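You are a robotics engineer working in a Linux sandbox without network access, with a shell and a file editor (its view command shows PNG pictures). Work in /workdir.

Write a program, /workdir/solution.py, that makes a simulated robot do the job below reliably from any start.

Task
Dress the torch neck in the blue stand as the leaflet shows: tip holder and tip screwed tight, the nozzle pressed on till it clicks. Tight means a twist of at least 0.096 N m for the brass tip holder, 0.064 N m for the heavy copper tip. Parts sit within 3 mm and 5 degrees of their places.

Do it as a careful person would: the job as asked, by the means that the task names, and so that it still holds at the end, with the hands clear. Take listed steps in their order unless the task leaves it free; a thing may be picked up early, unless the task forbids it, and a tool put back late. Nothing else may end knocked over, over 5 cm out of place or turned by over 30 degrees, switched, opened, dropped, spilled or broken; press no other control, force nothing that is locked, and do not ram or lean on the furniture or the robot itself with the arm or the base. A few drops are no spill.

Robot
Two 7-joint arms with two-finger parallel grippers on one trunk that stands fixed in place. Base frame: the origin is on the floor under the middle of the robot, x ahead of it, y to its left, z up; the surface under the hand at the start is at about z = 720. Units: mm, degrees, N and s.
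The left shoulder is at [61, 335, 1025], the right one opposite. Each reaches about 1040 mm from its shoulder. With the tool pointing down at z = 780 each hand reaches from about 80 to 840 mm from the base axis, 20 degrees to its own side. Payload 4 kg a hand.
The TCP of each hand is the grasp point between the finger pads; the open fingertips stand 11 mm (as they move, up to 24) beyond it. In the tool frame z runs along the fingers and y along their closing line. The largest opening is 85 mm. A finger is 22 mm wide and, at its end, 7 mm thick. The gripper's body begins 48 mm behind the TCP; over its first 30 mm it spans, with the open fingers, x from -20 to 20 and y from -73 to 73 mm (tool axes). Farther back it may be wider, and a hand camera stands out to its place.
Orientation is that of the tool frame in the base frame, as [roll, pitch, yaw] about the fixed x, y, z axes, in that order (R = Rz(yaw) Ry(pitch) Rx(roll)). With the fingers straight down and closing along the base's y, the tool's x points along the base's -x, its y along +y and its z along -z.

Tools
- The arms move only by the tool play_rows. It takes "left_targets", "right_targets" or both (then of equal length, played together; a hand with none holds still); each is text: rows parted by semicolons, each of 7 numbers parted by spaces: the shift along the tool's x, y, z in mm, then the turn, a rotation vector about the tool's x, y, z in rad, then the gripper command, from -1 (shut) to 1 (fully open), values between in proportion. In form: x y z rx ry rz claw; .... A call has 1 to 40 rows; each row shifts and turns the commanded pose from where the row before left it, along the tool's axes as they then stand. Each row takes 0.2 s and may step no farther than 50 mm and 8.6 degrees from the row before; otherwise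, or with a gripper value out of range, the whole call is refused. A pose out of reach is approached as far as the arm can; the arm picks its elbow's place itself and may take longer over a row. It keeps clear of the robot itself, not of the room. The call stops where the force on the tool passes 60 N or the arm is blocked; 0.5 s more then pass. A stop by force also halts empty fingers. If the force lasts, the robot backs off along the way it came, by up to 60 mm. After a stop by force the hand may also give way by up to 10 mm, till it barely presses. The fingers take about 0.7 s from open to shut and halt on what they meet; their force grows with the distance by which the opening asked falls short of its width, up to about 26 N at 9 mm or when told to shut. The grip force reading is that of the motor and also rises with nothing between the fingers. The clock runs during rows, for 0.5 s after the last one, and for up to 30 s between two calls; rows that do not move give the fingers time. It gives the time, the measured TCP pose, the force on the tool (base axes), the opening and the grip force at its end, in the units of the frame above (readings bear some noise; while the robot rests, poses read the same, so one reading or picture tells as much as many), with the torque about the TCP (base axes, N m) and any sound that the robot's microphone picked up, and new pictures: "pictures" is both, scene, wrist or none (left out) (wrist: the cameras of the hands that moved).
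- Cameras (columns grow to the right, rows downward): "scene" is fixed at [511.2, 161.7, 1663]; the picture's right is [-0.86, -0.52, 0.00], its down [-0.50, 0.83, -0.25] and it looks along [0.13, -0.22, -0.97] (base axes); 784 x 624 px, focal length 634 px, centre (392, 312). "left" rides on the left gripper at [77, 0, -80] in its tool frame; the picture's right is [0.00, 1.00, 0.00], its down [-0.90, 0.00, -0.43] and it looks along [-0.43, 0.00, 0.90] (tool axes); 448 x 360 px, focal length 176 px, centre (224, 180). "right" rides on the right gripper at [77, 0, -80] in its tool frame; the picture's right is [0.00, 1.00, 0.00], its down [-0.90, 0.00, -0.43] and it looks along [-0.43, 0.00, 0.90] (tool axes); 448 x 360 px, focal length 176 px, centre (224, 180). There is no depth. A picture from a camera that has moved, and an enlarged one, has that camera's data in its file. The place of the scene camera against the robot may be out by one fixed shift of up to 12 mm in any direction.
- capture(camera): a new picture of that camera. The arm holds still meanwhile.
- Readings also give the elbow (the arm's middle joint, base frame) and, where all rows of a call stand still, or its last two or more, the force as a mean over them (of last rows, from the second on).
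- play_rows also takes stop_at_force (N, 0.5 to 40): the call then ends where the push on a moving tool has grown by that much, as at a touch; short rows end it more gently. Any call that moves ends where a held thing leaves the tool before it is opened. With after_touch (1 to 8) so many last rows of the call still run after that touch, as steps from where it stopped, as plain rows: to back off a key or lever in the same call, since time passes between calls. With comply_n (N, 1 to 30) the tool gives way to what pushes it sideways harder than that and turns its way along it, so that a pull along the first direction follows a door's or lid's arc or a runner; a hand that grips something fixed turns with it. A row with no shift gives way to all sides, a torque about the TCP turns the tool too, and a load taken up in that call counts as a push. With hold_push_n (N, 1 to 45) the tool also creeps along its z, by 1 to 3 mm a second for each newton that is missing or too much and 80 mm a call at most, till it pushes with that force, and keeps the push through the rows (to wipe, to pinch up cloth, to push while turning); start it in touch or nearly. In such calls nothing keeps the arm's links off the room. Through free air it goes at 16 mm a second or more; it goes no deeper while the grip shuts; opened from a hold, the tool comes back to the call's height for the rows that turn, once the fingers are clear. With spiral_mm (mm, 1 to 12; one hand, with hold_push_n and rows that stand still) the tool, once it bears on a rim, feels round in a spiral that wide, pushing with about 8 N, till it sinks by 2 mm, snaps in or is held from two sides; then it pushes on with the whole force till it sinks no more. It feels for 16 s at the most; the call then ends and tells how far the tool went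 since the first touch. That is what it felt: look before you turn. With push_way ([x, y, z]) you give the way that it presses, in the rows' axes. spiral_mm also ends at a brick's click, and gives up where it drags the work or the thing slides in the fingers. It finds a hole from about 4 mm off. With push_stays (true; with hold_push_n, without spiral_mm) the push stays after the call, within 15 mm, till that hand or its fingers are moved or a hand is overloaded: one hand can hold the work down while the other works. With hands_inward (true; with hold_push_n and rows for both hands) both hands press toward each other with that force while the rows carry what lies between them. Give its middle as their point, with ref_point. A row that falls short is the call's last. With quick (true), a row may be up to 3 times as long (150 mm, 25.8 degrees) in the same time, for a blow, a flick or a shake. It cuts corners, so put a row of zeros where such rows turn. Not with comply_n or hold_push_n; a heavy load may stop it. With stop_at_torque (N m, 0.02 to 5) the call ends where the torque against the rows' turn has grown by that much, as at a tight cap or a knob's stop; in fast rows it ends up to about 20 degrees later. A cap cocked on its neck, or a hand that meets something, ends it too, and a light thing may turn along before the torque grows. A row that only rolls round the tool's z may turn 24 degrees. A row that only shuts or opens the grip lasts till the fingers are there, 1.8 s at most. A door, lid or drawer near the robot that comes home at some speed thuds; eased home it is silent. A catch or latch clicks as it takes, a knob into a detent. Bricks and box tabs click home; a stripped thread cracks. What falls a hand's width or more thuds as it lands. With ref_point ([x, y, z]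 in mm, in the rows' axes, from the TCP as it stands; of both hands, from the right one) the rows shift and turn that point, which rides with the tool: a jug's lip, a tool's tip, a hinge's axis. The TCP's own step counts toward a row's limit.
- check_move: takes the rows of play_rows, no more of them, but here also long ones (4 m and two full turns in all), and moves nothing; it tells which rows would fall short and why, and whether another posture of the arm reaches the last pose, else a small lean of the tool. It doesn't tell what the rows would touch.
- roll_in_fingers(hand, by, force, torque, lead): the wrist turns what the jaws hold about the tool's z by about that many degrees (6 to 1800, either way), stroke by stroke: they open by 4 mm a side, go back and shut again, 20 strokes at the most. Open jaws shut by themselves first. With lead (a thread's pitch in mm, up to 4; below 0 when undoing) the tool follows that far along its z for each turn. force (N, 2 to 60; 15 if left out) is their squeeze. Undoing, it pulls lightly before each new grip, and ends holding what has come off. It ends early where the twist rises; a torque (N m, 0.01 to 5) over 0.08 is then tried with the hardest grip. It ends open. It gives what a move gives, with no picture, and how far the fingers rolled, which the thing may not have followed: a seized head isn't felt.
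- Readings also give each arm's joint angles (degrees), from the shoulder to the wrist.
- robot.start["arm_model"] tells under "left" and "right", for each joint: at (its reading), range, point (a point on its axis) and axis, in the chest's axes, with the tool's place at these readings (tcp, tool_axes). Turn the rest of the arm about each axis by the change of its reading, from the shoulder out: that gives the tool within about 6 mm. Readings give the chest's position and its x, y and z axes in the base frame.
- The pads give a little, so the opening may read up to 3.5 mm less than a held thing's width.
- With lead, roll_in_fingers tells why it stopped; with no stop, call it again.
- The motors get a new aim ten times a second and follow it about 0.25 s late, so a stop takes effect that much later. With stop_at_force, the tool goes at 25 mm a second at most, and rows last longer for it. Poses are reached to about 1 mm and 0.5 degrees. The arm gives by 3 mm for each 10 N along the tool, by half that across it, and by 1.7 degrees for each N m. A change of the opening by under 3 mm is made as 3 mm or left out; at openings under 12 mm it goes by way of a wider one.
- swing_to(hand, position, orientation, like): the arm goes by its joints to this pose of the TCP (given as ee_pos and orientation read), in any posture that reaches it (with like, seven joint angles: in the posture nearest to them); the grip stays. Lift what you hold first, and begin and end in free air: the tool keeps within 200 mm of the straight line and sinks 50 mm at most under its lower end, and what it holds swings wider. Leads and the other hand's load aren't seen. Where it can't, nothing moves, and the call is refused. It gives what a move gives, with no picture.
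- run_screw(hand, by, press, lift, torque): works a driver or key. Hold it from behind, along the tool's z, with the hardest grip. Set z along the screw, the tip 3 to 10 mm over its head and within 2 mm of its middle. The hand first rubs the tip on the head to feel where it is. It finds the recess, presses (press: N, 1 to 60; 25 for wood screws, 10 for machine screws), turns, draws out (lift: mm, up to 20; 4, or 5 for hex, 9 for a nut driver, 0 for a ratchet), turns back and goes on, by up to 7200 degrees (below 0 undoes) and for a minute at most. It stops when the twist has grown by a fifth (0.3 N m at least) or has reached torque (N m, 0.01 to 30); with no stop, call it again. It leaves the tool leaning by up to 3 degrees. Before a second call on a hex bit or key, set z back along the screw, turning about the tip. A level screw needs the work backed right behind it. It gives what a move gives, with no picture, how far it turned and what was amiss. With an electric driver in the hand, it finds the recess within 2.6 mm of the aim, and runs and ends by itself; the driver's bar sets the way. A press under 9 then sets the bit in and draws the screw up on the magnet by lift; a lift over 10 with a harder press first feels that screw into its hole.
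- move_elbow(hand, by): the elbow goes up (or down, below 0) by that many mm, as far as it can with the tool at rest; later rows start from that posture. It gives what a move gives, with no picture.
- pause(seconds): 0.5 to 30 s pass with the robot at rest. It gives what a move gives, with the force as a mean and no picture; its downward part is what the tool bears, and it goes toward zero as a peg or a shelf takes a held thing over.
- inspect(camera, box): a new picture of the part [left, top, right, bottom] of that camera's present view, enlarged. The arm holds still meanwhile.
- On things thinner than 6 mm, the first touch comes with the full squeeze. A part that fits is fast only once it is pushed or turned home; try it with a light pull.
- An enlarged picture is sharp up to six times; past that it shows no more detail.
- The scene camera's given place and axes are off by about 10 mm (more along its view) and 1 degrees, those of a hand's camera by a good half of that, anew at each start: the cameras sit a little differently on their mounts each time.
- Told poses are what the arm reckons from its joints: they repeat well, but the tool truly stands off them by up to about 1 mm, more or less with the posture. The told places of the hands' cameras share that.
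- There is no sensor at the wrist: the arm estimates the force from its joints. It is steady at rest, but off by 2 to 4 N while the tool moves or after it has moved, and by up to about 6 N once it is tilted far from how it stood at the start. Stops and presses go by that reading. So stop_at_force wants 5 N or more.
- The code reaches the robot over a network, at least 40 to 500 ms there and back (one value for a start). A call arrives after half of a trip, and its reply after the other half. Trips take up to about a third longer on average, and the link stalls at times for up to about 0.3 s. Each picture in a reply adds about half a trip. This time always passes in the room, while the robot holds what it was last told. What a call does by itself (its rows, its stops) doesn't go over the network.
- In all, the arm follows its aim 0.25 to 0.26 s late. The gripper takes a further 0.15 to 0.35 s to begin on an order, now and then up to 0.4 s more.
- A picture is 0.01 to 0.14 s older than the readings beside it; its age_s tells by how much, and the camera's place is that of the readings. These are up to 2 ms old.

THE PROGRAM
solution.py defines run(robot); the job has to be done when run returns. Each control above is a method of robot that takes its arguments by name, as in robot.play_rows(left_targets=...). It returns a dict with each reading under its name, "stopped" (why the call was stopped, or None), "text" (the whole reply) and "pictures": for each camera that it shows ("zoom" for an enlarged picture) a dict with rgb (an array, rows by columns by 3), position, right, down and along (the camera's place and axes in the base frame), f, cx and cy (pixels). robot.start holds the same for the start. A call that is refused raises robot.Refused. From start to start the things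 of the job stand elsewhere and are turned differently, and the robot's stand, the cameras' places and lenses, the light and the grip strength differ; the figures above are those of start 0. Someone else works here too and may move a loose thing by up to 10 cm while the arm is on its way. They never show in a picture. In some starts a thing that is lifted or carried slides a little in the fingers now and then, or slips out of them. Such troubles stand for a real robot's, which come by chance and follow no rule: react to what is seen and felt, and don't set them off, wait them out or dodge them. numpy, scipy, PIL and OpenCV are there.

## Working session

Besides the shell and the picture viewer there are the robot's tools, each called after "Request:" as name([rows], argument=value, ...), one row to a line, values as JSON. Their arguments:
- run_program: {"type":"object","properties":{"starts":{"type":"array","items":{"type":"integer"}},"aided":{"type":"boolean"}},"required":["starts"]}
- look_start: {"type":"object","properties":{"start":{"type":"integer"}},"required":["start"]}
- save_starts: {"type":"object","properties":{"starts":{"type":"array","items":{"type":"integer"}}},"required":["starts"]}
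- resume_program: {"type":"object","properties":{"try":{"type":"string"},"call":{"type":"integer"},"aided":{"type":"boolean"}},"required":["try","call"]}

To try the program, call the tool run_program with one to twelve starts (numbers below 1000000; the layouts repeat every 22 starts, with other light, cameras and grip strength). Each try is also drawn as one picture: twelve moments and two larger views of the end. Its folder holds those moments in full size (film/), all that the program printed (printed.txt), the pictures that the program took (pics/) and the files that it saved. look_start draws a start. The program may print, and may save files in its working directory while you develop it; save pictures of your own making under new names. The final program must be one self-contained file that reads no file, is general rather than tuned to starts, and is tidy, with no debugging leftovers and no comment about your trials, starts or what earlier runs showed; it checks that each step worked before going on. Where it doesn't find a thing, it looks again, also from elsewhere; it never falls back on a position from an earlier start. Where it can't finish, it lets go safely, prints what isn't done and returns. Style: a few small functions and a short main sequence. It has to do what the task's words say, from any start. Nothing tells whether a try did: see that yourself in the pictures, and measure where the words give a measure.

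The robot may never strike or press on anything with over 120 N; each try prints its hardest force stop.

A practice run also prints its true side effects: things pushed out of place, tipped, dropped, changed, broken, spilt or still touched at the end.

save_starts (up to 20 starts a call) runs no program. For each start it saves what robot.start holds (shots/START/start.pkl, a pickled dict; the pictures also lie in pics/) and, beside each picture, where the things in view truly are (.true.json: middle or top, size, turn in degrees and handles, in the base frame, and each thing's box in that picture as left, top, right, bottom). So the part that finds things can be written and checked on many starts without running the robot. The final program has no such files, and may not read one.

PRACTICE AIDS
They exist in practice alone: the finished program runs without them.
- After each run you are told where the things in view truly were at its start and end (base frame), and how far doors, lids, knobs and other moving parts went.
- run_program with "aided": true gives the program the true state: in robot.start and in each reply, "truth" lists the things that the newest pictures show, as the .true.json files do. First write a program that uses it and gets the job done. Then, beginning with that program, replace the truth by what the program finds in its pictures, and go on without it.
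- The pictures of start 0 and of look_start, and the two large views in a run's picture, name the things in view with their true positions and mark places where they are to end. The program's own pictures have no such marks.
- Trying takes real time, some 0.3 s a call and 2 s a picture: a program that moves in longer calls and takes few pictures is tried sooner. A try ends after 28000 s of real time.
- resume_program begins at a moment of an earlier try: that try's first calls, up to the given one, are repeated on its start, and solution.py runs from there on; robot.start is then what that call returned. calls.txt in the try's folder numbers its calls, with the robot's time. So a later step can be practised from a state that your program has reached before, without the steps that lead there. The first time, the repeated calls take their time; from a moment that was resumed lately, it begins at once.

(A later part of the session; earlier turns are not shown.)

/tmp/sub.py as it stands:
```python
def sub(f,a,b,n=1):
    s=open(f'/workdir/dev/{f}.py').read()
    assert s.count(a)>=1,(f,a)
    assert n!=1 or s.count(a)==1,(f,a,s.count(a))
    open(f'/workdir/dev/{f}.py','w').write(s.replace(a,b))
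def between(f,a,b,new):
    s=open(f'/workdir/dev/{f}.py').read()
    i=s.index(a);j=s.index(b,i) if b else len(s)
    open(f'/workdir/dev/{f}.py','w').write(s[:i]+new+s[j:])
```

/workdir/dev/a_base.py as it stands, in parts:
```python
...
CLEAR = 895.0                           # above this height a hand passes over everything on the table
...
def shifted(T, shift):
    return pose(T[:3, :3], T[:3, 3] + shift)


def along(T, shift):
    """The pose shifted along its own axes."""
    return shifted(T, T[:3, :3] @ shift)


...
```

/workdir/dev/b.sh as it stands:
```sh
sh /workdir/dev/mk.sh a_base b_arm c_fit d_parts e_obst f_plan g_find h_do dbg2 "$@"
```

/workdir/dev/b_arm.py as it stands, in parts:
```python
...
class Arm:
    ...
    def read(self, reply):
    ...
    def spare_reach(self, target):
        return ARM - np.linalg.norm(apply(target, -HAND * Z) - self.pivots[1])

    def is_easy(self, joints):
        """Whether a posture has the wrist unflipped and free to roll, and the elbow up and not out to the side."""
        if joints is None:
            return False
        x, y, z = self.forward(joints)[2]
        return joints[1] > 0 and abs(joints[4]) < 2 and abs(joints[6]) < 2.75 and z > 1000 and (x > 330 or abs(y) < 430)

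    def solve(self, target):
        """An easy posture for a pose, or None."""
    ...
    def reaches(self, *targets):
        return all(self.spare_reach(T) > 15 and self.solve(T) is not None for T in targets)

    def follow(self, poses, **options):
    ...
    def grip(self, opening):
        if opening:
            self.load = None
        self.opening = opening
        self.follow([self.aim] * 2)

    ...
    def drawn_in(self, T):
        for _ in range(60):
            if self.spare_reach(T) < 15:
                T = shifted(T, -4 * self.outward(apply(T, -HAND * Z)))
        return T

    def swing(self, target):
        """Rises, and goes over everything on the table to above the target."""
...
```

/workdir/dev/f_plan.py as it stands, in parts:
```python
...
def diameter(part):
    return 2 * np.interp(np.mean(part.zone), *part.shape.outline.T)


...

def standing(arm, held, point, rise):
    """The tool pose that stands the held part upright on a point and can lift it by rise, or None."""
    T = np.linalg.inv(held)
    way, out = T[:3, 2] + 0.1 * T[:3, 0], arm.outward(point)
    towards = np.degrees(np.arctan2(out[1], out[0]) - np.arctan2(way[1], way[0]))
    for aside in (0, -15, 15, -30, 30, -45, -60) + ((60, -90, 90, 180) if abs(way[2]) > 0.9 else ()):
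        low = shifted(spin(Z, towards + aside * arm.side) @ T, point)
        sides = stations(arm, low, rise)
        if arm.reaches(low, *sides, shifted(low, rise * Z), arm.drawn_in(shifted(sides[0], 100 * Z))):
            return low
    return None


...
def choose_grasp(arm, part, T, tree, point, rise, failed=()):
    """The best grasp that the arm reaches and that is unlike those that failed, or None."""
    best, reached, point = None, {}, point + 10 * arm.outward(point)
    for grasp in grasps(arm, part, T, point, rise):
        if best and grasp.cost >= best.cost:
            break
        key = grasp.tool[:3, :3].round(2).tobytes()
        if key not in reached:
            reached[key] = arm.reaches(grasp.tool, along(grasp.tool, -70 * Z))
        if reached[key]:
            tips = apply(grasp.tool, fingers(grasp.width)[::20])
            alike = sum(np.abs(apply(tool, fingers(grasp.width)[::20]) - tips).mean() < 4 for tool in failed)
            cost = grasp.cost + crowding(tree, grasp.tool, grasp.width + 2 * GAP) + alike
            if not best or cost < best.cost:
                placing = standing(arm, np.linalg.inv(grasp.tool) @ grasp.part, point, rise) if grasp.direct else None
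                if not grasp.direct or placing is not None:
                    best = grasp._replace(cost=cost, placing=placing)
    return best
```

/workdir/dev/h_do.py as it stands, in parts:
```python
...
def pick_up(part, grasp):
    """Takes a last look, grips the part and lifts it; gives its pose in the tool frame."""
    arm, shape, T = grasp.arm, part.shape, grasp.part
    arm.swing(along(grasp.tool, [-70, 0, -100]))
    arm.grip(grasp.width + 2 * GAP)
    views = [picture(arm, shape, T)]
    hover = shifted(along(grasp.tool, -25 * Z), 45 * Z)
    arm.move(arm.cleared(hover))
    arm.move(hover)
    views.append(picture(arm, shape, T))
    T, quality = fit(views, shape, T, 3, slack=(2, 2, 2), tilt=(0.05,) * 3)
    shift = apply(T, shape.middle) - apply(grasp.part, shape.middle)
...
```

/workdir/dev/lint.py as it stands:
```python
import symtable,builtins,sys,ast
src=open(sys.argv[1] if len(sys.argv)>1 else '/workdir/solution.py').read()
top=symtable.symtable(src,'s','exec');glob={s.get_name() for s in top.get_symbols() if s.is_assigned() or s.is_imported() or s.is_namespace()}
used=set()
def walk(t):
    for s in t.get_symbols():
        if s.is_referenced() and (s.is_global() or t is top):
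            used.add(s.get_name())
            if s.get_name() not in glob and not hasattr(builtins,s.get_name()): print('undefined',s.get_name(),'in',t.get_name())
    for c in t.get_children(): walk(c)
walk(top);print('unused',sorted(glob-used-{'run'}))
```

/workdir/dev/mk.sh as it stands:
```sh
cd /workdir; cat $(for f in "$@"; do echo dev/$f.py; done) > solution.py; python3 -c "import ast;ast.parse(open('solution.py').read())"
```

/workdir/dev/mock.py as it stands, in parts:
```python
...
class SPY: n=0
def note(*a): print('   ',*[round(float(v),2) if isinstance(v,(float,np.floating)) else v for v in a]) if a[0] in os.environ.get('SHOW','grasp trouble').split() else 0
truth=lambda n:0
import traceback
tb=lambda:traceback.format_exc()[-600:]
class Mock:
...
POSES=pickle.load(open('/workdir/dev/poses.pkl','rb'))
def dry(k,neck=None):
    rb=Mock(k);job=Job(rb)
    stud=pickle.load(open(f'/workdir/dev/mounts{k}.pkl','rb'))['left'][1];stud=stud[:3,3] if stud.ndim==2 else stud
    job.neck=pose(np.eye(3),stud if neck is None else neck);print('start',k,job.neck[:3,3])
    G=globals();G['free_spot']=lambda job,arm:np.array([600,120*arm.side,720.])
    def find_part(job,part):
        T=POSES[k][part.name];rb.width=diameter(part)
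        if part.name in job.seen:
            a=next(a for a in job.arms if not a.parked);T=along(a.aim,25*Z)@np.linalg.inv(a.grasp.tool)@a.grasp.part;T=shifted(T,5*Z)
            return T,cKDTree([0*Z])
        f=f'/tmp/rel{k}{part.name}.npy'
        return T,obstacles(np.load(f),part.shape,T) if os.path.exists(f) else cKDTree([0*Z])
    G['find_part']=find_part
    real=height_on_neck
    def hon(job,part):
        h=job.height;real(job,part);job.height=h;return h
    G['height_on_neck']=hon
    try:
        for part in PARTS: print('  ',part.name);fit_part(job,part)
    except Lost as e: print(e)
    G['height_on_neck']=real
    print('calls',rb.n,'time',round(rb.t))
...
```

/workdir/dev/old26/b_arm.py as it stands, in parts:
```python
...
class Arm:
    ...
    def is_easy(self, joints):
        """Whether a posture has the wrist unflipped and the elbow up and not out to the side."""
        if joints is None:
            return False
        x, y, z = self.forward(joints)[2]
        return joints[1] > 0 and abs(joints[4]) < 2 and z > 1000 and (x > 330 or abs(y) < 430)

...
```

```bash
cd /workdir; python3 - <<'E'
exec(open('/tmp/sub.py').read())
sub('b_arm','has the wrist unflipped and free to roll, and the elbow','has the wrist unflipped and the elbow')
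sub('b_arm',' and abs(joints[6]) < 2.75','')
sub('b_arm','''        return all(self.spare_reach(T) > 15 and self.solve(T) is not None for T in targets)
''','''        """Whether there are postures for all these poses that leave some reach and some roll to spare."""
        postures = (self.solve(T) if self.spare_reach(T) > 15 else None for T in targets)
        return all(joints is not None and abs(joints[6]) < 2.6 for joints in postures)
''')
sub('f_plan','reached[key] = arm.reaches(grasp.tool, along(grasp.tool, -70 * Z))','reached[key] = arm.reaches(grasp.tool, along(grasp.tool, -70 * Z), arm.drawn_in(lookout(grasp.tool)))')
sub('f_plan','def standing(','''def lookout(tool):
    """A pose from which the camera has a free view of what the tool is to grip."""
    T = along(tool, [-70, 0, -100])
    return shifted(T, Z * max(0, CLEAR + 30 - T[2, 3]))


def standing(''')
sub('h_do','arm.swing(along(grasp.tool, [-70, 0, -100]))','arm.swing(lookout(grasp.tool))')
sub('b_arm','if self.spare_reach(T) < 15:','if self.spare_reach(T) < 16:')
sub('mock',"    real=height_on_neck\n","    G.setdefault('pu',pick_up)\n    def pick(part,grasp): rb.width=grasp.width;return pu(part,grasp)\n    G['pick_up']=pick\n    real=height_on_neck\n")
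sub('mock',"T=POSES[k][part.name];rb.width=diameter(part)","T=POSES[k][part.name]")
sub('mock',"tb=lambda:traceback.format_exc()[-600:]","tb=lambda:' '.join(f'{f.name}:{f.lineno}' for f in traceback.extract_tb(sys.exc_info()[2]))")
sub('mock',"'grasp trouble'","'grasp'")
E
cat > dev/dry.sh <<'E'
cd /workdir; (python3 dev/mock.py 0 1 2 3 4 5 > /tmp/m1.txt 2>&1 &  python3 dev/mock.py 6 7 8 9 10 11 > /tmp/m2.txt 2>&1; wait); cat /tmp/m1.txt /tmp/m2.txt | cut -c1-150 | uniq | awk '/unreach/{c++; if(c>1) next} !/unreach/{c=0} {printf "%s%s", (/^start/||/unreach/||/Try/||/Trace/)?"\n":"", $0}' | tr -s ' ' | sed "s/grasp //g; s/[(),']//g" | cut -c1-400
E
sh dev/dry.sh
```

```text
start 0 [639.3 -53.3 797.43] insulator [left 1.03 True 6 6] spring [left 1.34 True 4 6] holder [left 0.98 True 6 90] diffuser [right 0.73 True 1 0] tip [right 1.53 True 1 90]
 !! unreachable right [533. -52.7 884. ] 445 [-27. 89. -47. 134. 40. -77. 59.] fetch set_on aim_at_neck move follow nozzle [right 1.96 True 0 90]
 !! unreachable right [532.24 -53.35 899.67] 453 [-23. 93. -47. 135. 39. -82. 64.] fetch set_on move_over move followcalls 379 time 804
start 1 [ 635.67 -127.78 798.13] insulator [left 1.23 True 13 12] spring [left 1.72 True 13 12] holder [left 4.31 False 21 90] [left 0.93 True 7 90] diffuser [right 0.61 True 0 0] tip [right 0.85 True 1 90] nozzle [right 2.8 False 33 135] [right 0.65 True 20 84]
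 !! unreachable right [ 538.34 -134.62 918.6 ] 446 [-11. 61. -3. 135. 58. -90. 15.] fetch set_on move_over move followcalls 424 time 899
start 2 [706.29 51.94 798.56] insulator [left 1.03 True 6 6] spring [left 2.72 True 12 12] holder [left 1.38 True 6 90] diffuser [right 1.66 True 20 20] tip [right 0.43 True 1 90] nozzle [right 0.79 True 6 84]calls 440 time 896
start 3 [633.47 39.61 797.34] insulator [left 0.91 True 0 0] spring [left 1.25 True 1 0] holder [left 1.16 True 6 90]
 !! unreachable left [637.54 106.92 874.1 ] 295 [-51. 110. -80. 106. 102. -3. 10.] fetch set_on move_over move follow diffuser [right 0.61 True 0 0] tip [right 3.92 False 6 84 left 6.73 False 45 90] [right 0.43 True 0 90] nozzle [right 4.18 True 30 60 left 3.31 True 46 45]calls 394 time 833
start 4 [638.99 -11.02 797.42] insulator [left 0.91 True 0 0] spring [left 1.64 True 12 12] holder [left 1.26 True 12 84] diffuser [right 2.45 True 1 90]
 !! unreachable right [549.54 -12.91 872. ] 417 [ -3. 85. -41. 131. 22. -105. 50.] fetch set_on aim_at_neck move follow tip [right 0.56 True 1 90]
 !! unreachable right [548.67 -13.4 886. ] 424 [ -3. 83. -42. 133. 20. -105. 50.] fetch set_on aim_at_neck move follow nozzle [right 1.51 True 0 90]
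 !! unreachable right [549.54 -12.91 872. ] 417 [ -2. 85. -40. 131. 21. -105. 49.] fetch set_on aim_at_neck move followcalls 394 time 848
start 5 [738.05 142.41 797.43] insulator [left 1.4 True 20 20] spring [left 1.36 True 6 6] holder [left 0.93 True 6 90] diffuser [right 3.2 True 45 45 left 3.2 True 45 45] tip [right 0.43 True 1 90] nozzle [right 6.56 False 47 135 left 6.56 False 47 135] [right 0.45 True 5 84]calls 462 time 942
start 6 [638.9 61.42 798.61] insulator [left 0.91 True 0 0] spring [left 1.24 True 0 0] holder [left 0.93 True 6 90]
 !! unreachable left [640.96 128.82 874.1 ] 302 [-53. 109. -79. 106. 104. -4. 8.] fetch set_on move_over move follow diffuser [right 0.8 True 6 6] tip [right 4.29 False 20 90 left 4.44 False 30 90] [right 0.44 True 1 90] nozzle [right 3.49 False 21 110 left 3.46 False 21 110] [left 0.46 True 6 84]calls 417 time 878
start 7 [700.46 -43.01 797.55] insulator [left 1.21 True 12 12] spring [left 2.45 True 30 30]
 !! unreachable left [646.8 247.6 920.49] 20 [ 16. 60. -3. 37. 24. 104. 44.] fetch pick pick_up move follow holder [left 3.83 False 6 90 right 4.44 False 31 90] [left 0.92 True 6 90] diffuser [right 0.93 True 6 6] tip [right 3.79 False 6 90] [right 0.43 True 0 90] nozzle [right 0.87 True 9 84]calls 470 time 945
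start 8 [730.14 28.68 796.84] insulator [left 1.21 True 12 12] spring [left 1.68 True 12 60] holder [left 1.98 True 12 84] diffuser [right 2.02 True 30 30] tip [right 2.42 False 0 90] [right 0.42 True 0 90] nozzle [right 1.09 True 2 84]calls 464 time 947
start 9 [651.54 -5.15 797.61] insulator [left 0.91 True 0 0] spring [left 1.24 True 0 0] holder [left 1.21 True 7 70] diffuser [right 0.91 True 12 12] tip [right 0.77 True 7 84] nozzle [right 1.89 True 5 84]calls 383 time 820
start 10 [ 646.8 -130.42 797.24] insulator [left 1.21 True 12 12] spring [left 1.89 True 18 60] holder [left 0.93 True 6 90] diffuser [right 1.16 True 6 6] tip [right 2.74 False 6 96] [right 0.43 True 0 90] nozzle [right 3.51 False 6 90 left 4.36 False 30 120] [right 0.46 True 6 84]
 !! unreachable right [ 544.83 -141.25 919.33] 437 [-12. 61. -3. 134. 58. -89. 14.] fetch set_on move_over move followcalls 423 time 895
start 11 [ 753.93 -140.03 797.31] insulator [left 1.5 True 30 30] spring [left 1.79 True 45 45] holder [left 0.92 True 6 90] diffuser [right 0.93 True 13 12] tip [right 1.49 True 8 84] nozzle [right 30.64 False 21 96]
Trying again with the nozzle: the fingers could not get at the nozzle [right 30.64 False 21 96]
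Trying again with the nozzle: the fingers could not get at the nozzle [right 30.64 False 21 96]
Trying again with the nozzle: the fingers could not get at the nozzle [right 30.64 False 21 96]
Trying again with the nozzle: the fingers could not get at the nozzle [right 30.64 False 21 96]
Trying again with the nozzle: the fingers could not get at the nozzle [right 30.64 False 21 96]
Trying again with the nozzle: the fingers could not get at the nozzle [right 30.64 False 21 96]
Trying again with the nozzle: the fingers could not get at the nozzle [right 30.64 False 21 96]
Trying again with the nozzle: the fingers could not get at the nozzle [right 30.64 False 21 96]
Trying again with the nozzle: the fingers could not get at the nozzlethe nozzle could not be fittedcalls 406 time 898
```

```bash
cd /workdir; sh dev/b.sh; python3 dev/lint.py
```

```text
unused []
```

Request:
run_program(starts=[0,1,2,3,4,5,6,7,8,11], aided=true)

```text
start 0: the program ran to its end; ended at 2181 s after 1336 calls; force stops 0; side effects: none; picture: runs/029_start0/film.png
truly, at the start (base frame, mm): blue torch neck stand middle [615.0, -71.0, 774.0], turned 36.0 degrees; red neck insulator middle [572.0, 68.0, 726.0], turned -129.0 degrees; steel nozzle spring middle [660.0, 49.0, 725.0], turned -152.0 degrees; white gas diffuser middle [590.0, -386.0, 728.0], turned 157.0 degrees; brass tip holder middle [650.0, 135.0, 740.0], turned -5.0 degrees; heavy copper tip middle [519.0, -343.0, 726.0], turned -24.0 degrees; conical nozzle middle [667.0, -236.0, 745.0], turned -145.0 degrees; small spares board middle [665.0, -284.0, 734.0], turned -83.0 degrees; small parts board middle [680.0, 155.0, 729.0], turned -86.0 degrees
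truly, at the end (base frame, mm): blue torch neck stand middle [579.0, -125.0, 774.0], turned 35.0 degrees; red neck insulator middle [603.0, -107.0, 804.0], turned -144.0 degrees; steel nozzle spring middle [603.0, -108.0, 815.0], turned 166.0 degrees; white gas diffuser middle [604.0, -108.0, 841.0], turned -85.0 degrees; brass tip holder middle [603.0, -108.0, 835.0], turned 144.0 degrees; heavy copper tip middle [603.0, -108.0, 861.0], turned -99.0 degrees; conical nozzle middle [603.0, -107.0, 840.0], turned -114.0 degrees; folded blue t-shirt middle [677.0, 417.0, 749.0], turned -89.0 degrees; folded blue t-shirt middle [682.0, 422.0, 729.0], turned -91.0 degrees; blue work t-shirt middle [682.0, -545.0, 768.0], its own corners (two of the hem, then the upper outer ends) [[673.0, -451.0, 728.0], [702.0, -555.0, 726.0], [552.0, -467.0, 736.0], [742.0, -476.0, 725.0]], the middle of its top edge [651.0, -656.0, 729.0], 12% lying open; small spares board middle [665.0, -284.0, 734.0], turned -83.0 degrees; grey laundry tray middle [660.0, -554.0, 750.0], turned -180.0 degrees; small parts board middle [680.0, 155.0, 729.0], turned -86.0 degrees
Trying again with the insulator: the neck is not where it was
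Trying again with the diffuser: the fingers met something beside the diffuser
Trying again with the nozzle: the right arm met something
Trying again with the nozzle: the neck is not where it was
Trying again with the nozzle: it found no way there; nothing moved
Not done: nozzle, as the nozzle could not be fitted.

start 1: the program ran to its end; ended at 1906 s after 1129 calls; force stops 0; side effects: none; picture: runs/029_start1/film.png
truly, at the start (base frame, mm): blue torch neck stand middle [653.0, -103.0, 774.0], turned -126.0 degrees; red neck insulator middle [684.0, 152.0, 738.0], turned -39.0 degrees; steel nozzle spring middle [708.0, 87.0, 725.0], turned -33.0 degrees; white gas diffuser middle [583.0, -247.0, 728.0], turned 70.0 degrees; brass tip holder middle [824.0, 168.0, 728.0], turned 86.0 degrees; heavy copper tip middle [760.0, -337.0, 738.0], turned 165.0 degrees; conical nozzle middle [726.0, -375.0, 739.0], turned -35.0 degrees; small spares board middle [712.0, -299.0, 734.0], turned -92.0 degrees; blue work t-shirt middle [732.0, -542.0, 768.0], its own corners (two of the hem, then the upper outer ends) [[724.0, -448.0, 728.0], [751.0, -553.0, 726.0], [603.0, -462.0, 736.0], [792.0, -473.0, 725.0]], the middle of its top edge [700.0, -653.0, 729.0], 12% lying open; grey laundry tray middle [710.0, -550.0, 750.0], turned 180.0 degrees; small parts board middle [687.0, 168.0, 729.0], turned -89.0 degrees
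truly, at the end (base frame, mm): blue torch neck stand middle [654.0, -103.0, 774.0], turned -126.0 degrees; red neck insulator middle [636.0, -128.0, 804.0], turned -3.0 degrees; steel nozzle spring middle [636.0, -128.0, 815.0], turned -44.0 degrees; white gas diffuser middle [636.0, -127.0, 841.0], turned -151.0 degrees; brass tip holder middle [636.0, -127.0, 835.0], turned 142.0 degrees; heavy copper tip middle [636.0, -127.0, 861.0], turned -141.0 degrees; conical nozzle middle [636.0, -127.0, 840.0], turned 173.0 degrees; folded blue t-shirt middle [727.0, 417.0, 749.0], turned -89.0 degrees; folded blue t-shirt middle [732.0, 422.0, 729.0], turned -91.0 degrees; blue work t-shirt middle [732.0, -542.0, 768.0], its own corners (two of the hem, then the upper outer ends) [[724.0, -448.0, 728.0], [751.0, -553.0, 726.0], [603.0, -462.0, 736.0], [792.0, -473.0, 725.0]], the middle of its top edge [700.0, -653.0, 729.0], 12% lying open; small spares board middle [712.0, -299.0, 734.0], turned -92.0 degrees; grey laundry tray middle [710.0, -550.0, 750.0], turned 180.0 degrees; small parts board middle [687.0, 168.0, 729.0], turned -89.0 degrees
Trying again with the nozzle: the right arm fell short
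Trying again with the nozzle: the right arm fell short
Trying again with the nozzle: the neck is not where it was
Trying again with the nozzle: the right arm fell short
Trying again with the nozzle: the right arm fell short
Trying again with the nozzle: the right arm fell short
Trying again with the nozzle: the right arm fell short
Trying again with the nozzle: the right arm fell short
Trying again with the nozzle: the right arm fell short
Not done: nozzle, as the nozzle could not be fitted.

start 2: the program ran to its end; ended at 2151 s after 1172 calls; force stops 0; side effects: none; picture: runs/029_start2/film.png
truly, at the start (base frame, mm): blue torch neck stand middle [720.0, 80.0, 774.0], turned -117.0 degrees; red neck insulator middle [724.0, 287.0, 738.0], turned 58.0 degrees; steel nozzle spring middle [599.0, 316.0, 737.0], turned -28.0 degrees; white gas diffuser middle [827.0, -74.0, 728.0], turned -9.0 degrees; brass tip holder middle [580.0, 261.0, 740.0], turned -154.0 degrees; heavy copper tip middle [581.0, -110.0, 726.0], turned 32.0 degrees; conical nozzle middle [611.0, -37.0, 733.0], turned 71.0 degrees; small parts board middle [661.0, 263.0, 729.0], turned -105.0 degrees; folded blue t-shirt middle [727.0, 617.0, 749.0], turned -89.0 degrees; folded blue t-shirt middle [732.0, 622.0, 729.0], turned -91.0 degrees; small spares board middle [705.0, -115.0, 734.0], turned -90.0 degrees
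truly, at the end (base frame, mm): blue torch neck stand middle [715.0, 80.0, 774.0], turned -119.0 degrees; red neck insulator middle [700.0, 54.0, 804.0], turned 49.0 degrees; steel nozzle spring middle [701.0, 54.0, 815.0], turned 131.0 degrees; white gas diffuser middle [700.0, 54.0, 841.0], turned -9.0 degrees; brass tip holder middle [701.0, 54.0, 835.0], turned 154.0 degrees; heavy copper tip middle [701.0, 54.0, 861.0], turned -147.0 degrees; conical nozzle middle [699.0, 55.0, 841.0], turned -159.0 degrees; blue work t-shirt middle [732.0, -342.0, 768.0], its own corners (two of the hem, then the upper outer ends) [[724.0, -248.0, 728.0], [751.0, -353.0, 726.0], [603.0, -262.0, 736.0], [792.0, -273.0, 725.0]], the middle of its top edge [700.0, -453.0, 729.0], 12% lying open; small parts board middle [661.0, 263.0, 729.0], turned -105.0 degrees; grey laundry tray middle [710.0, -350.0, 750.0], turned 180.0 degrees; folded blue t-shirt middle [727.0, 617.0, 749.0], turned -89.0 degrees; folded blue t-shirt middle [732.0, 622.0, 729.0], turned -91.0 degrees
Trying again with the nozzle: the left arm fell short
Trying again with the nozzle: the left arm fell short
Trying again with the nozzle: the neck is not where it was
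Trying again with the nozzle: the neck is not where it was
Not done: nozzle, as the nozzle could not be fitted.

start 3: the program ran to its end; ended at 2188 s after 1288 calls; force stops 0; side effects: none; picture: runs/029_start3/film.png
truly, at the start (base frame, mm): blue torch neck stand middle [603.0, 42.0, 774.0], turned -5.0 degrees; red neck insulator middle [521.0, 324.0, 726.0], turned -92.0 degrees; steel nozzle spring middle [736.0, 202.0, 725.0], turned 92.0 degrees; white gas diffuser middle [588.0, -72.0, 728.0], turned 38.0 degrees; brass tip holder middle [627.0, 283.0, 740.0], turned -19.0 degrees; heavy copper tip middle [788.0, -227.0, 726.0], turned -34.0 degrees; conical nozzle middle [648.0, -167.0, 745.0], turned -104.0 degrees; small parts board middle [712.0, 295.0, 729.0], turned -94.0 degrees; small spares board middle [675.0, -196.0, 734.0], turned -89.0 degrees
truly, at the end (base frame, mm): blue torch neck stand middle [603.0, 42.0, 774.0], turned -5.0 degrees; red neck insulator middle [633.0, 40.0, 804.0], turned 161.0 degrees; steel nozzle spring middle [633.0, 40.0, 815.0], turned -54.0 degrees; white gas diffuser middle [633.0, 39.0, 841.0], turned 87.0 degrees; brass tip holder middle [633.0, 39.0, 835.0], turned 123.0 degrees; heavy copper tip middle [633.0, 39.0, 861.0], turned 167.0 degrees; conical nozzle middle [633.0, 39.0, 840.0], turned 158.0 degrees; blue work t-shirt middle [682.0, -392.0, 768.0], its own corners (two of the hem, then the upper outer ends) [[674.0, -298.0, 728.0], [701.0, -403.0, 726.0], [553.0, -312.0, 736.0], [742.0, -323.0, 725.0]], the middle of its top edge [650.0, -503.0, 729.0], 12% lying open; grey laundry tray middle [660.0, -400.0, 750.0], turned 180.0 degrees; folded blue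 t-shirt middle [677.0, 567.0, 749.0], turned -89.0 degrees; folded blue t-shirt middle [682.0, 572.0, 729.0], turned -91.0 degrees; small parts board middle [712.0, 295.0, 729.0], turned -94.0 degrees; small spares board middle [675.0, -196.0, 734.0], turned -89.0 degrees
Trying again with the nozzle: the left arm fell short
Not done: nozzle, as the nozzle could not be fitted.

start 4: the program ran to its end; ended at 1914 s after 1309 calls; force stops 0; side effects: none; picture: runs/029_start4/film.png
truly, at the start (base frame, mm): blue torch neck stand middle [657.0, 13.0, 774.0], turned -129.0 degrees; red neck insulator middle [739.0, 318.0, 726.0], turned -58.0 degrees; steel nozzle spring middle [767.0, 142.0, 725.0], turned 60.0 degrees; white gas diffuser middle [585.0, -264.0, 729.0], turned 7.0 degrees; brass tip holder middle [783.0, 222.0, 728.0], turned -125.0 degrees; heavy copper tip middle [581.0, -166.0, 738.0], turned -80.0 degrees; conical nozzle middle [700.0, -289.0, 733.0], turned 142.0 degrees; small spares board middle [643.0, -182.0, 734.0], turned -81.0 degrees; small parts board middle [655.0, 235.0, 729.0], turned -90.0 degrees; blue work t-shirt middle [682.0, -442.0, 768.0], its own corners (two of the hem, then the upper outer ends) [[674.0, -348.0, 728.0], [701.0, -453.0, 726.0], [553.0, -362.0, 736.0], [742.0, -373.0, 725.0]], the middle of its top edge [650.0, -553.0, 729.0], 12% lying open; grey laundry tray middle [660.0, -450.0, 750.0], turned 180.0 degrees; folded blue t-shirt middle [677.0, 517.0, 749.0], turned -89.0 degrees; folded blue t-shirt middle [682.0, 522.0, 729.0], turned -91.0 degrees
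truly, at the end (base frame, mm): blue torch neck stand middle [657.0, 13.0, 774.0], turned -129.0 degrees; red neck insulator middle [639.0, -11.0, 804.0], turned 42.0 degrees; steel nozzle spring middle [638.0, -11.0, 815.0], turned 42.0 degrees; white gas diffuser middle [585.0, -264.0, 729.0], turned 7.0 degrees; brass tip holder middle [638.0, -11.0, 835.0], turned 143.0 degrees; heavy copper tip middle [581.0, -166.0, 738.0], turned -80.0 degrees; conical nozzle middle [700.0, -289.0, 733.0], turned 142.0 degrees; blue work t-shirt middle [682.0, -442.0, 768.0], its own corners (two of the hem, then the upper outer ends) [[674.0, -348.0, 728.0], [701.0, -453.0, 726.0], [553.0, -362.0, 736.0], [742.0, -373.0, 725.0]], the middle of its top edge [650.0, -553.0, 729.0], 12% lying open; grey laundry tray middle [660.0, -450.0, 750.0], turned 180.0 degrees; folded blue t-shirt middle [677.0, 517.0, 749.0], turned -89.0 degrees; folded blue t-shirt middle [682.0, 522.0, 729.0], turned -91.0 degrees; small parts board middle [655.0, 235.0, 729.0], turned -90.0 degrees; small spares board middle [643.0, -182.0, 734.0], turned -81.0 degrees
Trying again with the diffuser: the left arm fell short
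Not done: diffuser, tip, nozzle, as the diffuser was not found.

start 5: the program ran to its end; ended at 2331 s after 1381 calls; force stops 0; side effects: none; picture: runs/029_start5/film.png
truly, at the start (base frame, mm): blue torch neck stand middle [719.0, 120.0, 774.0], turned 50.0 degrees; red neck insulator middle [864.0, 449.0, 726.0], turned 35.0 degrees; steel nozzle spring middle [608.0, 247.0, 725.0], turned -86.0 degrees; white gas diffuser middle [814.0, -198.0, 728.0], turned 102.0 degrees; brass tip holder middle [567.0, 362.0, 728.0], turned -121.0 degrees; heavy copper tip middle [657.0, -25.0, 726.0], turned 167.0 degrees; conical nozzle middle [698.0, -182.0, 745.0], turned 76.0 degrees; small parts board middle [728.0, 367.0, 729.0], turned -95.0 degrees
truly, at the end (base frame, mm): blue torch neck stand middle [716.0, 124.0, 774.0], turned 53.0 degrees; red neck insulator middle [734.0, 147.0, 804.0], turned 107.0 degrees; steel nozzle spring middle [734.0, 148.0, 815.0], turned -126.0 degrees; white gas diffuser middle [734.0, 148.0, 841.0], turned -176.0 degrees; brass tip holder middle [734.0, 148.0, 835.0], turned 158.0 degrees; heavy copper tip middle [734.0, 148.0, 861.0], turned -148.0 degrees; conical nozzle middle [733.0, 147.0, 853.0], turned -156.0 degrees; blue work t-shirt middle [732.0, -342.0, 768.0], its own corners (two of the hem, then the upper outer ends) [[724.0, -248.0, 728.0], [751.0, -353.0, 726.0], [603.0, -262.0, 736.0], [792.0, -273.0, 725.0]], the middle of its top edge [700.0, -453.0, 729.0], 12% lying open; grey laundry tray middle [710.0, -350.0, 750.0], turned 180.0 degrees; small parts board middle [728.0, 367.0, 729.0], turned -95.0 degrees; folded blue t-shirt middle [727.0, 617.0, 749.0],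 turned -89.0 degrees; folded blue t-shirt middle [732.0, 622.0, 729.0], turned -91.0 degrees; small spares board middle [686.0, -139.0, 734.0], turned -96.0 degrees
Trying again with the insulator: the part slipped out of the fingers
Trying again with the spring: the fingers missed the spring
Trying again with the nozzle: the neck is not where it was
Trying again with the nozzle: the neck is not where it was
Not done: nozzle, as the nozzle could not be fitted.

start 6: the program ran to its end; ended at 1893 s after 1237 calls; force stops 0; side effects: none; picture: runs/029_start6/film.png
truly, at the start (base frame, mm): blue torch neck stand middle [664.0, 77.0, 774.0], turned -145.0 degrees; red neck insulator middle [713.0, 254.0, 726.0], turned -55.0 degrees; steel nozzle spring middle [626.0, 241.0, 725.0], turned -177.0 degrees; white gas diffuser middle [682.0, -38.0, 740.0], turned 15.0 degrees; brass tip holder middle [512.0, 299.0, 728.0], turned 99.0 degrees; heavy copper tip middle [796.0, -68.0, 726.0], turned -88.0 degrees; conical nozzle middle [689.0, -174.0, 734.0], turned -87.0 degrees; small spares board middle [622.0, -83.0, 734.0], turned -89.0 degrees; small parts board middle [699.0, 341.0, 729.0], turned -102.0 degrees; blue work t-shirt middle [682.0, -342.0, 768.0], its own corners (two of the hem, then the upper outer ends) [[674.0, -248.0, 728.0], [701.0, -353.0, 726.0], [553.0, -262.0, 736.0], [742.0, -273.0, 725.0]], the middle of its top edge [650.0, -453.0, 729.0], 12% lying open; grey laundry tray middle [660.0, -350.0, 750.0], turned 180.0 degrees; folded blue t-shirt middle [677.0, 617.0, 749.0], turned -89.0 degrees; folded blue t-shirt middle [682.0, 622.0, 729.0], turned -91.0 degrees
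truly, at the end (base frame, mm): blue torch neck stand middle [663.0, 77.0, 774.0], turned -145.0 degrees; red neck insulator middle [638.0, 60.0, 804.0], turned -145.0 degrees; steel nozzle spring middle [639.0, 60.0, 815.0], turned 109.0 degrees; white gas diffuser middle [639.0, 60.0, 841.0], turned 18.0 degrees; brass tip holder middle [639.0, 60.0, 835.0], turned 120.0 degrees; heavy copper tip middle [639.0, 60.0, 861.0], turned 174.0 degrees; conical nozzle middle [638.0, 59.0, 840.0], turned -34.0 degrees; blue work t-shirt middle [682.0, -342.0, 768.0], its own corners (two of the hem, then the upper outer ends) [[674.0, -248.0, 728.0], [701.0, -353.0, 726.0], [553.0, -262.0, 736.0], [742.0, -273.0, 725.0]], the middle of its top edge [650.0, -453.0, 729.0], 12% lying open; grey laundry tray middle [660.0, -350.0, 750.0], turned 180.0 degrees; small parts board middle [699.0, 341.0, 729.0], turned -102.0 degrees; folded blue t-shirt middle [677.0, 617.0, 749.0], turned -89.0 degrees; folded blue t-shirt middle [682.0, 622.0, 729.0], turned -91.0 degrees; small spares board middle [622.0, -83.0, 734.0], turned -89.0 degrees
Trying again with the tip: the fingers missed the tip
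Trying again with the tip: the fingers missed the tip
Trying again with the tip: the fingers missed the tip
Trying again with the tip: the fingers missed the tip
Trying again with the tip: the tip is not on the neck
Trying again with the nozzle: the left arm fell short
Trying again with the nozzle: the left arm fell short
Trying again with the nozzle: the neck is not where it was
Trying again with the nozzle: the neck is not where it was
Not done: nozzle, as the nozzle could not be fitted.

start 7: the program ran to its end; ended at 2068 s after 1260 calls; force stops 0; side effects: none; picture: runs/029_start7/film.png
truly, at the start (base frame, mm): blue torch neck stand middle [696.0, -72.0, 774.0], turned 81.0 degrees; red neck insulator middle [678.0, 104.0, 726.0], turned -113.0 degrees; steel nozzle spring middle [640.0, 262.0, 725.0], turned 1.0 degrees; white gas diffuser middle [732.0, -190.0, 728.0], turned 34.0 degrees; brass tip holder middle [725.0, 159.0, 728.0], turned -178.0 degrees; heavy copper tip middle [719.0, -339.0, 738.0], turned 88.0 degrees; conical nozzle middle [519.0, -231.0, 733.0], turned 160.0 degrees; small spares board middle [701.0, -296.0, 734.0], turned -89.0 degrees; small parts board middle [615.0, 188.0, 729.0], turned -90.0 degrees; blue work t-shirt middle [682.0, -492.0, 768.0], its own corners (two of the hem, then the upper outer ends) [[674.0, -398.0, 728.0], [701.0, -503.0, 726.0], [553.0, -412.0, 736.0], [742.0, -423.0, 725.0]], the middle of its top edge [650.0, -603.0, 729.0], 12% lying open; grey laundry tray middle [660.0, -500.0, 750.0], turned 180.0 degrees; folded blue t-shirt middle [677.0, 467.0, 749.0], turned -89.0 degrees
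truly, at the end (base frame, mm): blue torch neck stand middle [693.0, -71.0, 774.0], turned 83.0 degrees; red neck insulator middle [697.0, -42.0, 804.0], turned -83.0 degrees; steel nozzle spring middle [697.0, -41.0, 815.0], turned -143.0 degrees; white gas diffuser middle [696.0, -42.0, 841.0], turned 14.0 degrees; brass tip holder middle [697.0, -42.0, 835.0], turned -88.0 degrees; heavy copper tip middle [697.0, -42.0, 861.0], turned -167.0 degrees; conical nozzle middle [695.0, -42.0, 853.0], turned -170.0 degrees; blue work t-shirt middle [682.0, -492.0, 768.0], its own corners (two of the hem, then the upper outer ends) [[674.0, -398.0, 728.0], [701.0, -503.0, 726.0], [553.0, -412.0, 736.0], [742.0, -423.0, 725.0]], the middle of its top edge [650.0, -603.0, 729.0], 12% lying open; folded blue t-shirt middle [677.0, 467.0, 749.0], turned -89.0 degrees; folded blue t-shirt middle [682.0, 472.0, 729.0], turned -91.0 degrees; grey laundry tray middle [660.0, -500.0, 750.0], turned 180.0 degrees; small spares board middle [701.0, -296.0, 734.0], turned -89.0 degrees; small parts board middle [615.0, 188.0, 729.0], turned -90.0 degrees
Trying again with the holder: the part slipped out of the fingers
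Trying again with the nozzle: the neck is not where it was
Trying again with the nozzle: it found no way there; nothing moved
Not done: nozzle, as the nozzle could not be fitted.

start 8: the program ran to its end; ended at 2401 s after 1251 calls; force stops 0; side effects: none; picture: runs/029_start8/film.png
truly, at the start (base frame, mm): blue torch neck stand middle [734.0, 58.0, 774.0], turned -98.0 degrees; red neck insulator middle [568.0, 216.0, 738.0], turned -65.0 degrees; steel nozzle spring middle [517.0, 212.0, 731.0], turned 49.0 degrees; white gas diffuser middle [631.0, -282.0, 728.0], turned -180.0 degrees; brass tip holder middle [582.0, 288.0, 740.0], turned -161.0 degrees; heavy copper tip middle [727.0, -133.0, 726.0], turned -162.0 degrees; conical nozzle middle [640.0, -132.0, 739.0], turned 140.0 degrees; small spares board middle [655.0, -215.0, 734.0], turned -90.0 degrees; small parts board middle [590.0, 254.0, 729.0], turned -103.0 degrees; folded blue t-shirt middle [677.0, 517.0, 749.0], turned -89.0 degrees; folded blue t-shirt middle [682.0, 522.0, 729.0], turned -91.0 degrees; blue work t-shirt middle [682.0, -442.0, 768.0], its own corners (two of the hem, then the upper outer ends) [[674.0, -348.0, 728.0], [701.0, -453.0, 726.0], [553.0, -362.0, 736.0], [742.0, -373.0, 725.0]], the middle of its top edge [650.0, -553.0, 729.0], 12% lying open
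truly, at the end (base frame, mm): blue torch neck stand middle [707.0, 53.0, 774.0], turned -116.0 degrees; red neck insulator middle [694.0, 27.0, 804.0], turned -86.0 degrees; steel nozzle spring middle [694.0, 27.0, 815.0], turned 124.0 degrees; white gas diffuser middle [694.0, 27.0, 841.0], turned -65.0 degrees; brass tip holder middle [694.0, 26.0, 835.0], turned 25.0 degrees; heavy copper tip middle [694.0, 26.0, 861.0], turned 167.0 degrees; conical nozzle middle [640.0, -132.0, 739.0], turned 140.0 degrees; blue work t-shirt middle [682.0, -442.0, 768.0], its own corners (two of the hem, then the upper outer ends) [[674.0, -348.0, 728.0], [701.0, -453.0, 726.0], [553.0, -362.0, 736.0], [742.0, -373.0, 725.0]], the middle of its top edge [650.0, -553.0, 729.0], 12% lying open; grey laundry tray middle [660.0, -450.0, 750.0], turned 180.0 degrees; small parts board middle [590.0, 254.0, 729.0], turned -103.0 degrees; folded blue t-shirt middle [677.0, 517.0, 749.0], turned -89.0 degrees; folded blue t-shirt middle [682.0, 522.0, 729.0], turned -91.0 degrees; small spares board middle [655.0, -215.0, 734.0], turned -90.0 degrees
Trying again with the holder: the neck is not where it was
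Trying again with the tip: the neck is not where it was
Trying again with the tip: the tip is not home yet
Not done: tip, nozzle, as the tip could not be fitted.

start 11: the program ran to its end; ended at 2236 s after 1555 calls; force stops 0; side effects: none; picture: runs/029_start11/film.png
truly, at the start (base frame, mm): blue torch neck stand middle [727.0, -126.0, 774.0], turned -29.0 degrees; red neck insulator middle [620.0, 195.0, 726.0], turned -102.0 degrees; steel nozzle spring middle [645.0, 157.0, 725.0], turned -6.0 degrees; white gas diffuser middle [767.0, -293.0, 740.0], turned 10.0 degrees; brass tip holder middle [771.0, 106.0, 728.0], turned -161.0 degrees; heavy copper tip middle [535.0, -230.0, 726.0], turned 170.0 degrees; conical nozzle middle [716.0, -415.0, 733.0], turned -93.0 degrees; small parts board middle [649.0, 55.0, 729.0], turned -95.0 degrees; folded blue t-shirt middle [676.0, 418.0, 749.0], turned -89.0 degrees; folded blue t-shirt middle [682.0, 422.0, 729.0], turned -91.0 degrees; blue work t-shirt middle [683.0, -542.0, 768.0], its own corners (two of the hem, then the upper outer ends) [[674.0, -448.0, 728.0], [702.0, -552.0, 726.0], [554.0, -461.0, 736.0], [742.0, -473.0, 725.0]], the middle of its top edge [650.0, -652.0, 729.0], 12% lying open; grey laundry tray middle [660.0, -550.0, 750.0], turned 180.0 degrees
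truly, at the end (base frame, mm): blue torch neck stand middle [724.0, -134.0, 774.0], turned -35.0 degrees; red neck insulator middle [748.0, -151.0, 804.0], turned -85.0 degrees; steel nozzle spring middle [748.0, -151.0, 815.0], turned 21.0 degrees; white gas diffuser middle [748.0, -152.0, 841.0], turned -22.0 degrees; brass tip holder middle [748.0, -152.0, 835.0], turned 139.0 degrees; heavy copper tip middle [748.0, -152.0, 861.0], turned -134.0 degrees; conical nozzle middle [716.0, -415.0, 733.0], turned -93.0 degrees; folded blue t-shirt middle [676.0, 418.0, 749.0], turned -89.0 degrees; folded blue t-shirt middle [682.0, 422.0, 729.0], turned -91.0 degrees; blue work t-shirt middle [683.0, -542.0, 768.0], its own corners (two of the hem, then the upper outer ends) [[674.0, -448.0, 728.0], [702.0, -552.0, 726.0], [554.0, -461.0, 736.0], [742.0, -473.0, 725.0]], the middle of its top edge [650.0, -652.0, 729.0], 12% lying open; small spares board middle [691.0, -323.0, 734.0], turned -73.0 degrees; grey laundry tray middle [660.0, -550.0, 750.0], turned 180.0 degrees
Trying again with the spring: the fingers missed the spring
Trying again with the tip: the part slipped out of the fingers
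Not done: nozzle, as the nozzle was not found.
```

```bash
cd /workdir; ls runs | tail -15; wc -l dev/*.py solution.py; free -m
```

```text
026_start7
026_start8
026_start9
027_start0
028_start0
029_start0
029_start1
029_start11
029_start2
029_start3
029_start4
029_start5
029_start6
029_start7
029_start8
   120 dev/a_base.py
   243 dev/b_arm.py
   210 dev/c_fit.py
   106 dev/d_parts.py
    20 dev/dbg.py
    53 dev/dbg2.py
    36 dev/e_obst.py
   114 dev/f_plan.py
   183 dev/g_find.py
   359 dev/h_do.py
    11 dev/lint.py
    65 dev/mock.py
    12 dev/mont.py
    40 dev/off.py
    15 dev/ov.py
    43 dev/t1.py
    28 dev/t2.py
    41 dev/t3.py
    34 dev/t4.py
    47 dev/t5.py
    22 dev/t6.py
    21 dev/x0.py
  1424 solution.py
  3247 total
               total        used        free      shared  buff/cache   available
Mem:            3984         384        2898          13         950        3600
Swap:              0           0           0
```

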